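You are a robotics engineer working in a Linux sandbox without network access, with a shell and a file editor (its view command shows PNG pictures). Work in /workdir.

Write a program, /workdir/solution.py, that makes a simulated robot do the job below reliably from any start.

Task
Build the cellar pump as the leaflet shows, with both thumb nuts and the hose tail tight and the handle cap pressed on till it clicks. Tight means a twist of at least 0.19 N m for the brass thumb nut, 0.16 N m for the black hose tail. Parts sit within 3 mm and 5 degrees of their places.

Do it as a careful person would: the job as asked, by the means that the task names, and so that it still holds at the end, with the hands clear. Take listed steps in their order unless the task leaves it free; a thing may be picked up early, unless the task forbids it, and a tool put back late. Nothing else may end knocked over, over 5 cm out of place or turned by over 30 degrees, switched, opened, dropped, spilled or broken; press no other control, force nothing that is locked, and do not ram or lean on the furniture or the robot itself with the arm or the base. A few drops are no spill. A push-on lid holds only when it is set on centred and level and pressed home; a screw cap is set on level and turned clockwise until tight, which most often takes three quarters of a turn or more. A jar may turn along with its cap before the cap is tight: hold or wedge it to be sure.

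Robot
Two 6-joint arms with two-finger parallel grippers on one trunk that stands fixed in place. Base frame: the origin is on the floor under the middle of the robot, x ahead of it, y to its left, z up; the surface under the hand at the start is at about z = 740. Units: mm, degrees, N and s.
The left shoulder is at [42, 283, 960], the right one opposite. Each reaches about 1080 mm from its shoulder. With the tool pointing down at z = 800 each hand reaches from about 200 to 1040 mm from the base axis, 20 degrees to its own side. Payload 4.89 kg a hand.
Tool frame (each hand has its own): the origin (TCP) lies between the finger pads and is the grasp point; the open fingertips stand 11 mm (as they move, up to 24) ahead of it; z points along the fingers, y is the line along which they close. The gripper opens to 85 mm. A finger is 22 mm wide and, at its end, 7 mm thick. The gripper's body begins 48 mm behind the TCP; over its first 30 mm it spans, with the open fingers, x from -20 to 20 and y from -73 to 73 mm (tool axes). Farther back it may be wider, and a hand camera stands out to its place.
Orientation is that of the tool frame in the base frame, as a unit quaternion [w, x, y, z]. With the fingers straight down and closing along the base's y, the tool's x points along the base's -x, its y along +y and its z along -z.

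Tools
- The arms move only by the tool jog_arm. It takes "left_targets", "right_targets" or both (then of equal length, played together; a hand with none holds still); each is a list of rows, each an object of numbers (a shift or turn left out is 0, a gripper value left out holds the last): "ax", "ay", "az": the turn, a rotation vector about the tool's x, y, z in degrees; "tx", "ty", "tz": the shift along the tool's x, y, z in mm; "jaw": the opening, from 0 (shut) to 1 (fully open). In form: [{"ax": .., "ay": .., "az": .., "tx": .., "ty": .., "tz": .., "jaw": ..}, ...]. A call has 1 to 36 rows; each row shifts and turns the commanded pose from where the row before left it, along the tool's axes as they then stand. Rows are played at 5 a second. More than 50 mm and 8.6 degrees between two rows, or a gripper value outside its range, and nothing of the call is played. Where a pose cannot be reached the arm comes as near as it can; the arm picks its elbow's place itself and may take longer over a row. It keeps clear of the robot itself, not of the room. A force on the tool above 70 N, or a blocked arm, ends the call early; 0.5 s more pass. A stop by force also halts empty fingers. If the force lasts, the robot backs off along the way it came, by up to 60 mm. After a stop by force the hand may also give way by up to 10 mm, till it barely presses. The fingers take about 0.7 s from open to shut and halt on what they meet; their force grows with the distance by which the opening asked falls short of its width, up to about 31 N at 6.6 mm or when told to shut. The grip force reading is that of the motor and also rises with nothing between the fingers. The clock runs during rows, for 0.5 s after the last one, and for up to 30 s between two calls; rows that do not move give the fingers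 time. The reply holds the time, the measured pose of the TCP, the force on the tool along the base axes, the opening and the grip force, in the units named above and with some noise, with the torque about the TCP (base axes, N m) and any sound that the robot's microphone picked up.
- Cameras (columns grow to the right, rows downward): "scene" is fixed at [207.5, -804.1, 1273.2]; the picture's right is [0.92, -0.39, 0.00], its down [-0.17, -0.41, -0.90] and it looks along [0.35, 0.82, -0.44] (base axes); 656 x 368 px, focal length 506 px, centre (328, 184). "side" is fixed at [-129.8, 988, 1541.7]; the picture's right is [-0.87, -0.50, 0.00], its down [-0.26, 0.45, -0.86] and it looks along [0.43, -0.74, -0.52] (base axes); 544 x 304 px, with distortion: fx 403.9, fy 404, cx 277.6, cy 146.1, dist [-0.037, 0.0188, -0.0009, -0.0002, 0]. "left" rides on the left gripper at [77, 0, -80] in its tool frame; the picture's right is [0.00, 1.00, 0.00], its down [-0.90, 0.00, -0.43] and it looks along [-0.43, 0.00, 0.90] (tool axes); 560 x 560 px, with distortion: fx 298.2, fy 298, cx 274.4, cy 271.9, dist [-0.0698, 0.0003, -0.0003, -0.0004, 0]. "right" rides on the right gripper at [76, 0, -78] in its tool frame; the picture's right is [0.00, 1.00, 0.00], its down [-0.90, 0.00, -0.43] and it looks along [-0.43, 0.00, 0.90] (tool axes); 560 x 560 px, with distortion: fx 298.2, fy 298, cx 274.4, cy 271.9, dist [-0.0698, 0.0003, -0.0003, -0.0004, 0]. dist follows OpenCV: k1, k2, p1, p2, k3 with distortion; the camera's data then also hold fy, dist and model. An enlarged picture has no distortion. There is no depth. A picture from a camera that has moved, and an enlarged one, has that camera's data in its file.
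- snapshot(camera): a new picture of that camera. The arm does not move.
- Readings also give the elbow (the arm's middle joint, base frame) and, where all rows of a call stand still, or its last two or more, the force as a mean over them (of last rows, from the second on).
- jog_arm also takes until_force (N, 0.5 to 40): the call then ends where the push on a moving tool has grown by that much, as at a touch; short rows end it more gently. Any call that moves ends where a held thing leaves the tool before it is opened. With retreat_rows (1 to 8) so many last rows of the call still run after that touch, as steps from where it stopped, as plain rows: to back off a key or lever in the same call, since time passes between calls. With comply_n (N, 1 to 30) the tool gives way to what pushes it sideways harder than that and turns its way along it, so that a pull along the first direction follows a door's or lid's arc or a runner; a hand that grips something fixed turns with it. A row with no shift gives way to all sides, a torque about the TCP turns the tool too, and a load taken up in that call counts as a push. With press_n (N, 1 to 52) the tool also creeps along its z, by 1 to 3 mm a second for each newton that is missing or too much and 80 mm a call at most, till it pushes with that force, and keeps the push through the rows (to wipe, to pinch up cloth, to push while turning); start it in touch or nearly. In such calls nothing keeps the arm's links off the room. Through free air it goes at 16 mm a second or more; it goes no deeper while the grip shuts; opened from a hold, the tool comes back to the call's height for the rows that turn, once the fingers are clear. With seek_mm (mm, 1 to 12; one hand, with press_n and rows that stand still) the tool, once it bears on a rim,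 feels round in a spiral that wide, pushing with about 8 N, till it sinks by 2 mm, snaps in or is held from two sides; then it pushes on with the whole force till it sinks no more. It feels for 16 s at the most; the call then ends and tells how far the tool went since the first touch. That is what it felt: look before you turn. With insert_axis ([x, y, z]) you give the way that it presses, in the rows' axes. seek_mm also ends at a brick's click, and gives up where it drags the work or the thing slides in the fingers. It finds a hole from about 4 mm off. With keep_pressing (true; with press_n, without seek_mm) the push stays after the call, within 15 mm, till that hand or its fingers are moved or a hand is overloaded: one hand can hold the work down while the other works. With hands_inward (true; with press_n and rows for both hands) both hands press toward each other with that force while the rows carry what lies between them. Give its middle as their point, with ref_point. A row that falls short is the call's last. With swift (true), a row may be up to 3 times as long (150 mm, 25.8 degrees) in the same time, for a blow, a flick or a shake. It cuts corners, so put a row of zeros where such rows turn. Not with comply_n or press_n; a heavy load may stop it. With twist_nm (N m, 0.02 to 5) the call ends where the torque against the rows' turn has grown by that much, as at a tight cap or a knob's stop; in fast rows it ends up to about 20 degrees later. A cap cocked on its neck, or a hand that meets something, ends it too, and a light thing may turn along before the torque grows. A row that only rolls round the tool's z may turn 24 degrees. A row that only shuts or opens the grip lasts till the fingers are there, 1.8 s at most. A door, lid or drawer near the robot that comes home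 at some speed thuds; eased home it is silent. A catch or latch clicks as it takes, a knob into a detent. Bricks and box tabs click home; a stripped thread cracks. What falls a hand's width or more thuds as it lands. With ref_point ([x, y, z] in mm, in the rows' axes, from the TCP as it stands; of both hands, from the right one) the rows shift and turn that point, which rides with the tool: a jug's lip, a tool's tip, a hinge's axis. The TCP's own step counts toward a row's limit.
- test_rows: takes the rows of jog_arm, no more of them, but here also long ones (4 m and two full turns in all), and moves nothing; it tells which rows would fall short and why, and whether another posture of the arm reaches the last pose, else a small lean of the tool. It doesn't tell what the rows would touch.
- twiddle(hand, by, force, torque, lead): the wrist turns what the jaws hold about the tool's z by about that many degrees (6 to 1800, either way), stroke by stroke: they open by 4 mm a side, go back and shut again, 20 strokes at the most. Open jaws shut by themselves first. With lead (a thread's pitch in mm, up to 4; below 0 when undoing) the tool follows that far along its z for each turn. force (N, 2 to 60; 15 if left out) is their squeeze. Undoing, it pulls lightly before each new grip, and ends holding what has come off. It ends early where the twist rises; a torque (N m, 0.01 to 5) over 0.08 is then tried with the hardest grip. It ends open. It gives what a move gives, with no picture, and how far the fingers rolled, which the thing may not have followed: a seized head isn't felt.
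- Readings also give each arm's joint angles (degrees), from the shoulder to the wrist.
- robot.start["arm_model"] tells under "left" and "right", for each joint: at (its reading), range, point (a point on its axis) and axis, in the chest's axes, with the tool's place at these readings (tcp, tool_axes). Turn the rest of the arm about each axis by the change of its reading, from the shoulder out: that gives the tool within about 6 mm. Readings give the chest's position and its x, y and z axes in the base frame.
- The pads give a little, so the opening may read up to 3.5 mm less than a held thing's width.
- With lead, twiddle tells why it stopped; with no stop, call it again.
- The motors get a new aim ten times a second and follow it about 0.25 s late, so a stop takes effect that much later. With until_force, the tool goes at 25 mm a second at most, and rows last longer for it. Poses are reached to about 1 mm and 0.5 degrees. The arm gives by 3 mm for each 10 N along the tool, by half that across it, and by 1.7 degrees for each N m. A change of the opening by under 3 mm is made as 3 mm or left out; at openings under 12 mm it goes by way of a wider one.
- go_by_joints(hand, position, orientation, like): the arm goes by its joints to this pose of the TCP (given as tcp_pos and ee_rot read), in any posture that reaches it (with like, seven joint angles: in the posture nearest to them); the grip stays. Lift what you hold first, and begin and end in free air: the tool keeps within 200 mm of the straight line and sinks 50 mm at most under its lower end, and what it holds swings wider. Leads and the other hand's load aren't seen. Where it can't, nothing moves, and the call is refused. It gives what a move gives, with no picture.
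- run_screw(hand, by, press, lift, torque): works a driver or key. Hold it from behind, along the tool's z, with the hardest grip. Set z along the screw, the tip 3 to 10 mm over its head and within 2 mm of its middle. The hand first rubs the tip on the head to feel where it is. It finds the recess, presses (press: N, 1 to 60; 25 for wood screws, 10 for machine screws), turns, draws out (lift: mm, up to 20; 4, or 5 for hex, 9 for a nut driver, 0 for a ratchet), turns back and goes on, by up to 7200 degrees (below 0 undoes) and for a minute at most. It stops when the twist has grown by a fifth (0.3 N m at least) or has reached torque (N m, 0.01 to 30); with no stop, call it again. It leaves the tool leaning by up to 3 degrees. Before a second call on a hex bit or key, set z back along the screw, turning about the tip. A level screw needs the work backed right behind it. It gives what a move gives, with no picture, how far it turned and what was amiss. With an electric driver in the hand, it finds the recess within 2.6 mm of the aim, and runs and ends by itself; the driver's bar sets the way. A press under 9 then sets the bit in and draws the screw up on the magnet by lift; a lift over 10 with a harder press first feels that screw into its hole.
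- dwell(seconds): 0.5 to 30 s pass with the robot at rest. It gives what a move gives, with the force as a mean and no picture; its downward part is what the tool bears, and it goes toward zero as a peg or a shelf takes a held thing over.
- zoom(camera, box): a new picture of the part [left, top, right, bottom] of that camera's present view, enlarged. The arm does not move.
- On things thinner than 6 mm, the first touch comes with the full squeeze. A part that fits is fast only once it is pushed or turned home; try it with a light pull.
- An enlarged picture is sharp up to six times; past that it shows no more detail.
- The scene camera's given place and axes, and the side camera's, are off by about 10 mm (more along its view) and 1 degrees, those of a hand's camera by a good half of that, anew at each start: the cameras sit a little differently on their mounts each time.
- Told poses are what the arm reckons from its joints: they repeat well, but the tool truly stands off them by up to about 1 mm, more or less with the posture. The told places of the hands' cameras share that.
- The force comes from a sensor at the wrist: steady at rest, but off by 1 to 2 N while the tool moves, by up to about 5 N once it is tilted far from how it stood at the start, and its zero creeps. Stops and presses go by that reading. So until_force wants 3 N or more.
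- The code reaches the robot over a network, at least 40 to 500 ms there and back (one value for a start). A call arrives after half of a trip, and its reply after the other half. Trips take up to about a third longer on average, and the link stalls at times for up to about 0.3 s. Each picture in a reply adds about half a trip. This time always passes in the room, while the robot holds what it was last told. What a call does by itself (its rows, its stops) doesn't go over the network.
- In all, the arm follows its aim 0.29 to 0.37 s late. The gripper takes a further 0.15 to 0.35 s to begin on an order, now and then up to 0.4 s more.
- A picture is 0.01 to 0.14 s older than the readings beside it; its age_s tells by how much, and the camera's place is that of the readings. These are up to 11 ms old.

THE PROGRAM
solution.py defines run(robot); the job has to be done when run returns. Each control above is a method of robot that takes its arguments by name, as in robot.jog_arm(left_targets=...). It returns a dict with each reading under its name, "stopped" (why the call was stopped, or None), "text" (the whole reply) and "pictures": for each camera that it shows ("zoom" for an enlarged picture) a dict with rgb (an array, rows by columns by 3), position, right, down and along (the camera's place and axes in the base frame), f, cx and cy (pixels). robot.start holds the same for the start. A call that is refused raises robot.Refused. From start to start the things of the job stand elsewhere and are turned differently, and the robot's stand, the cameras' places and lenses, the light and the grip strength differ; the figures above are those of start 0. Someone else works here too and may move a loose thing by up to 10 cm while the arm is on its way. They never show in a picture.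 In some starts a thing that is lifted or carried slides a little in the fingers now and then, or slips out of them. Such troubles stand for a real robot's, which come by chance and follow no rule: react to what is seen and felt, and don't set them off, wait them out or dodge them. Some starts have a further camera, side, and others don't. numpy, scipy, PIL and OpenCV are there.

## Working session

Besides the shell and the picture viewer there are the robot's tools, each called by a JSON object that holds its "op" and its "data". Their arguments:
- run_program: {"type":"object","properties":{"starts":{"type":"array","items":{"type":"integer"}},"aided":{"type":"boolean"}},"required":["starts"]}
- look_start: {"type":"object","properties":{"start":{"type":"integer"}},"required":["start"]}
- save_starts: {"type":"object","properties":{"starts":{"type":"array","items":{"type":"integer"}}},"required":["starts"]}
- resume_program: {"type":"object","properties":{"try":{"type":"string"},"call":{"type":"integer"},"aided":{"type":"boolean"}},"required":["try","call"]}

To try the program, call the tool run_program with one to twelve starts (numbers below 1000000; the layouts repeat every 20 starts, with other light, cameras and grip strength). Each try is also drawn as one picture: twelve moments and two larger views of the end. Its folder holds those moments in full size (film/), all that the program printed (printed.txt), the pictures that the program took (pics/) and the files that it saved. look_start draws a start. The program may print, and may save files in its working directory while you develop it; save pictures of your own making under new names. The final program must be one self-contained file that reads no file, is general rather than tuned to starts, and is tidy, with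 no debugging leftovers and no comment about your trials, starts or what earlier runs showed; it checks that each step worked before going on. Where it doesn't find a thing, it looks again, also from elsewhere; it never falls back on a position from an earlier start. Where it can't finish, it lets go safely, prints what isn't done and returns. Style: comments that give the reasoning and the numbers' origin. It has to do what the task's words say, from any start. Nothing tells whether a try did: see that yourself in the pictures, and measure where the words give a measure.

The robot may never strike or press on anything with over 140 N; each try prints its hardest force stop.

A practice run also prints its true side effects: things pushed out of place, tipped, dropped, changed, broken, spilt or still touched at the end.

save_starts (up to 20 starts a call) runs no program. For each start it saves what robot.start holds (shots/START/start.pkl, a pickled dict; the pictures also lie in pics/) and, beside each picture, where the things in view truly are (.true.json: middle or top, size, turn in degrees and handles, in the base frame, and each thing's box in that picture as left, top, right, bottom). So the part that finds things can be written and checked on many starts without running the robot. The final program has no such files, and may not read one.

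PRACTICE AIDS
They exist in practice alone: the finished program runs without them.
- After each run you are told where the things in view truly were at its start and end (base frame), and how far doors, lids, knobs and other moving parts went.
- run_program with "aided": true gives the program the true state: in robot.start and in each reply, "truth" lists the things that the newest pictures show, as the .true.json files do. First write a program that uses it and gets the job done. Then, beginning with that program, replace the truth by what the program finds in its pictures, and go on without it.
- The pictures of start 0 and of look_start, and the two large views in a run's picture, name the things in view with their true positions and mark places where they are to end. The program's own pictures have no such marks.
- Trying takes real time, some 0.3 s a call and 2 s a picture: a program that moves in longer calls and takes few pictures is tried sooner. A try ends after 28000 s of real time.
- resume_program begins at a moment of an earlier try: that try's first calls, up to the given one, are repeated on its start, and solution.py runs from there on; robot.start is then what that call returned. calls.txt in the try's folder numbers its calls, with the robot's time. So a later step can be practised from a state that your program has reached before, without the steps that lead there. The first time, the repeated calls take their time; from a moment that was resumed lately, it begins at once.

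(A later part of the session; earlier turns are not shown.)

```bash
cd /workdir/dev; OMP_NUM_THREADS=1 python3 t_detect.py 10,11 v | grep -v "measure \(casing\|motor\|handle\|impel\|seal\|hose\)" | cut -c1-150
```

```text
  foot [600.3    4.61 752.  ] [-0.31 -0.16 90.12] 0.48 [np.float64(0.0), np.float64(60.79765982275039)]
  foot [612.17   6.9  744.73] [ 0.45 -0.83 90.01] 0.49 [np.float64(0.0), np.float64(71.37457065504627)]
  foot [600.31   4.62 751.98] [-0.31 -0.17 90.12] 0.48 [np.float64(0.0), np.float64(60.80272812522234)]
  foot [612.17   6.91 744.74] [ 0.45 -0.83 90.01] 0.49 [np.float64(0.0), np.float64(71.36990638982925)]
  foot [600.42   6.45 745.66] [-0.25  3.16 74.23] 0.2 [np.float64(0.0), np.float64(60.26702816794277)]
  foot [608.04  14.19 760.15] [-0.66 -0.01 67.6 ] 0.22 [np.float64(0.0), np.float64(11.461119167752011)]
  foot [594.58  -6.73 775.88] [  2.36  -4.12 105.65] 0.2 [np.float64(0.0), np.float64(15.473843164865203)]
  foot [609.81 -10.97 726.94] [ -1.    -0.85 114.47] 0.07 [np.float64(0.0), np.float64(0.0)]
== 10 foot [ 2.17  1.91 -7.26] [0.   0.   0.01] 2.7
  find casing 0.0 None
  find casing 0.69 [-304.54   19.21   23.45]
  find motor 0.0 None
  find motor 0.44 [319.38 110.74  44.13]
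  find handle cap 0.0 None
  find handle cap 0.58 [ 73.1  107.47  19.67]
  find impeller 0.0 None
  find impeller 0.61 [173.04   5.11  19.45]
  find hose tail 0.0 None
  find hose tail 0.41 [ 158.35 -128.89    9.26]
  find sealing ring 0.0 None
  find sealing ring 0.73 [-149.86  133.13   13.14]
  find strainer ring 0.0 None
    measure strainer ring [-157.08 -120.35    1.25] [24.56 -0.04] -0.94 [0.36 0.61]
    measure strainer ring [-150.95  134.5    -3.32] [3.1  1.42] -5.38 [0.38 0.38]
    measure strainer ring [332.57 149.86   0.63] [-2.25  2.66] 0.87 [0.92]
  find strainer ring 0.92 [333.03 150.25  10.51]
  find thumb nut 0.0 None
    measure thumb nut [-271.58   87.17    2.02] [1.32 1.07] 0.66 [0.02 0.93 0.9 ]
    measure thumb nut [-88.08 109.39  -0.5 ] [-3.25  0.18] -0.26 [0.7  0.61]
    measure thumb nut [-58.95 175.57  -0.57] [-2.64 -0.76] -0.02 [0.59 0.57]
    measure thumb nut [-270.4    82.89   15.85] [ -82.77 -150.69] 179.45 [0.   0.25 0.23]
  find thumb nut 0.93 [-271.43   86.99   10.02]
  find thumb nut 0.0 None
    measure thumb nut [-88.08 109.39  -0.5 ] [-3.25  0.18] -0.26 [0.7  0.61]
    measure thumb nut [-58.95 175.57  -0.57] [-2.64 -0.76] -0.02 [0.59 0.57]
    measure thumb nut [-87.99 110.83  20.38] [174.95 -17.18] -179.47 [0.42 0.33]
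  find thumb nut 0.7 [-88.05 109.84   7.48]
    measure thumb nut [-88.08 109.37  -0.5 ] [-3.32  0.18] -0.3 [0.7  0.61]
  find valve poppet 0.0 None
    measure valve poppet [354.6  -43.94   3.9 ] [ 7.03 90.77] -149.32 [0.26]
    measure valve poppet [377.06 -46.02   7.22] [-11.79 -91.28] 0.26 [0.15]
    measure valve poppet [355.46 -42.16  -5.59] [ 0.07 11.22] 0.37 [0.21]
    measure valve poppet [359.25 -48.07  13.22] [-157.24   84.4 ] 179.86 [0.17]
    measure valve poppet [376.96 -45.53   7.62] [ -8.75 -92.23] 160.38 [0.16]
  find valve poppet 0.26 [369.06 -45.06   3.64]
    measure valve poppet [354.6  -43.94   3.9 ] [ 7.03 90.77] -149.32 [0.26]
    measure valve poppet [377.06 -46.02   7.22] [-11.79 -91.28] 0.26 [0.15]
    measure valve poppet [355.46 -42.16  -5.59] [ 0.07 11.22] 0.37 [0.21]
    measure valve poppet [359.25 -48.07  13.22] [-157.24   84.4 ] 179.86 [0.17]
    measure valve poppet [376.96 -45.53   7.62] [ -8.75 -92.23] 160.38 [0.16]
  find valve poppet 0.26 [369.06 -45.06   3.64]
    measure valve poppet [354.32 -44.07   4.8 ] [ 7.13 89.78] -99.33 [0.25]
    measure shaft [144.82 -62.38  -0.82] [2.78 4.66] 0.55 [0.5  0.49]
  find shaft 0.5 [147.5  -63.98  32.04]
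    measure shaft [144.24 -62.35  -0.77] [2.81 5.19] 0.32 [0.51 0.49]
casing 0.69 e2 t1/0 3s | motor 0.44 e1 t0/0 6s | handle 0.58 e2 t1/0 1s | impell 0.59 e2 t0/0 0s | hose t 0.41 e1 t86/86 9s | sealin 0.74 e0 t1/0 0s |
  foot [567.69 -44.97 758.99] [-1.36 -0.18 89.86] 0.53 [np.float64(0.0), np.float64(73.8338404163215)]
  foot [559.93 -48.8  743.82] [-0.34 -1.17 88.97] 0.53 [np.float64(0.0), np.float64(76.6207289264772)]
  foot [567.39 -44.2  753.76] [-2.03  3.12 78.23] 0.23 [np.float64(0.0), np.float64(75.37518740880148)]
  foot [558.   -42.91 752.42] [ 0.89 -0.97 62.86] 0.23 [np.float64(0.0), np.float64(0.0)]
  foot [565.76 -48.88 769.46] [ -0.1   -1.29 111.42] 0.22 [np.float64(0.0), np.float64(0.0)]
  foot [558.61 -45.22 747.66] [ 2.18 -1.96 94.21] 0.33 [np.float64(0.0), np.float64(75.02198269635886)]
  foot [566.4  -47.36 764.29] [-0.58 -0.29 30.31] 0.22 [np.float64(0.0), np.float64(0.0)]
  foot [558.66 -44.86 748.98] [ 1.24 -0.97 30.46] 0.21 [np.float64(5.002796882531681), np.float64(0.0)]
== 11 foot [-0.07 -3.8  -8.18] [ 0.    0.   -1.03] 2.0
  find casing 0.0 None
  find casing 0.71 [-344.26   62.53   20.35]
  find motor 0.0 None
  find motor 0.46 [271.39 122.2   46.21]
  find handle cap 0.0 None
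  find handle cap 0.54 [ 91.34 104.78  22.96]
  find impeller 0.0 None
  find impeller 0.66 [221.15  19.17  22.07]
  find hose tail 0.0 None
  find hose tail 0.34 [412.31 -75.92  16.29]
  find sealing ring 0.0 None
  find sealing ring 0.79 [-144.97  136.81    7.82]
  find strainer ring 0.0 None
    measure strainer ring [-177.57 -122.27   -4.34] [22.51 -2.49] 3.52 [0.41 0.57]
    measure strainer ring [-150.86  132.26   -6.2 ] [-1.06  5.02] 3.91 [0.31 0.33]
    measure strainer ring [ 87.11 109.11  -5.25] [13.65 14.36] 13.93 [0.44 0.2 ]
    measure strainer ring [285.61 159.97  -0.28] [-0.17  2.74] 0.34 [0.94]
  find strainer ring 0.89 [286.09 160.     9.61]
    measure strainer ring [285.46 159.89  -0.05] [-0.06  4.48] 0.32 [0.94]
  find thumb nut 0.0 None
    measure thumb nut [-126.85   21.56    0.34] [-3.96  0.23] 5.43 [0.65 0.66]
    measure thumb nut [-35.57 129.07   2.19] [-2.88  0.16] -0.1 [0.71 0.66]
    measure thumb nut [-35.46 130.27  23.28] [176.12  -2.12] -179.16 [0.41 0.37]
  find thumb nut 0.71 [-35.55 129.48  10.18]
    measure thumb nut [-35.57 129.07   2.17] [-2.9   0.19] 0.01 [0.72 0.66]
  find thumb nut 0.0 None
    measure thumb nut [-126.85   21.56    0.34] [-3.96  0.23] 5.43 [0.65 0.66]
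    measure thumb nut [-126.93   23.26   21.37] [172.22  22.33] 174.9 [0.38 0.35]
  find thumb nut 0.66 [-126.82   22.12    8.32]
    measure thumb nut [-126.61   21.2     0.3 ] [-5.3  -0.22] -3.31 [0.65 0.65]
  find valve poppet 0.0 None
    measure valve poppet [188.52 -75.94  -6.22] [-0.75 -0.25] -4.53 [0.33 0.38]
    measure valve poppet [190.6  -76.58  24.68] [ -60.7  -160.18] -179.97 [0.29 0.34]
    measure valve poppet [184.2  -77.87   7.86] [-1.44 88.19] -19.21 [0.11 0.16]
    measure valve poppet [212.78 -76.44  12.78] [   1.22 -107.11] -2.48 [0.17 0.22]
    measure valve poppet [190.59 -76.59  22.07] [ -62.06 -160.62] -176.16 [0.25 0.33]
  find valve poppet 0.38 [188.45 -75.75   8.28]
    measure valve poppet [188.28 -76.01  -9.45] [-1.18  0.35] -0.6 [0.32 0.36]
    measure shaft [159.55 -59.31   6.78] [  0.57 -15.36] -2.0 [0.18 0.22]
  find shaft 0.07 [150.81 -59.64  38.6 ]
    measure shaft [-199.74 -136.62  -13.14] [ 2.14 -5.68] -0.12 [0.25]
    measure shaft [155.9  -70.66   4.68] [-3.38 -6.01] -11.44 [0.4  0.49]
    measure shaft [-161.02  -98.13   -4.75] [11.98 -3.67] 0.77 [0.16 0.23]
    measure shaft [-52.46  38.71   3.34] [-1.23 -4.58] 0.15 [0.   0.29]
  find shaft 0.29 [-55.1   39.42  36.23]
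    measure shaft [-206.06  218.01   -1.46] [ 9.62 81.2 ] -12.47 [0.24 0.36]
    measure shaft [145.69 209.78   6.46] [-7.64 96.6 ] -176.49 [0.35 0.38 0.25]
    measure shaft [-200.64 -142.75   54.02] [101.15 144.92] 179.93 [0.36]
    measure shaft [155.9  -70.66   4.68] [-3.38 -6.01] -11.44 [0.4  0.49]
  find shaft 0.38 [178.35 212.36   2.5 ]
    measure shaft [146.79 205.76  12.59] [-14.44 101.08] -176.09 [0.36 0.4  0.24]
casing 0.71 e6 t1/0 3s | motor 0.46 e4 t1/0 5s | handle 0.54 e2 t1/0 1s | impell 0.66 e2 t1/0 0s | hose t 0.36 e13!!! t97/104 9s | sealin 0.70 e8 t1/0
```

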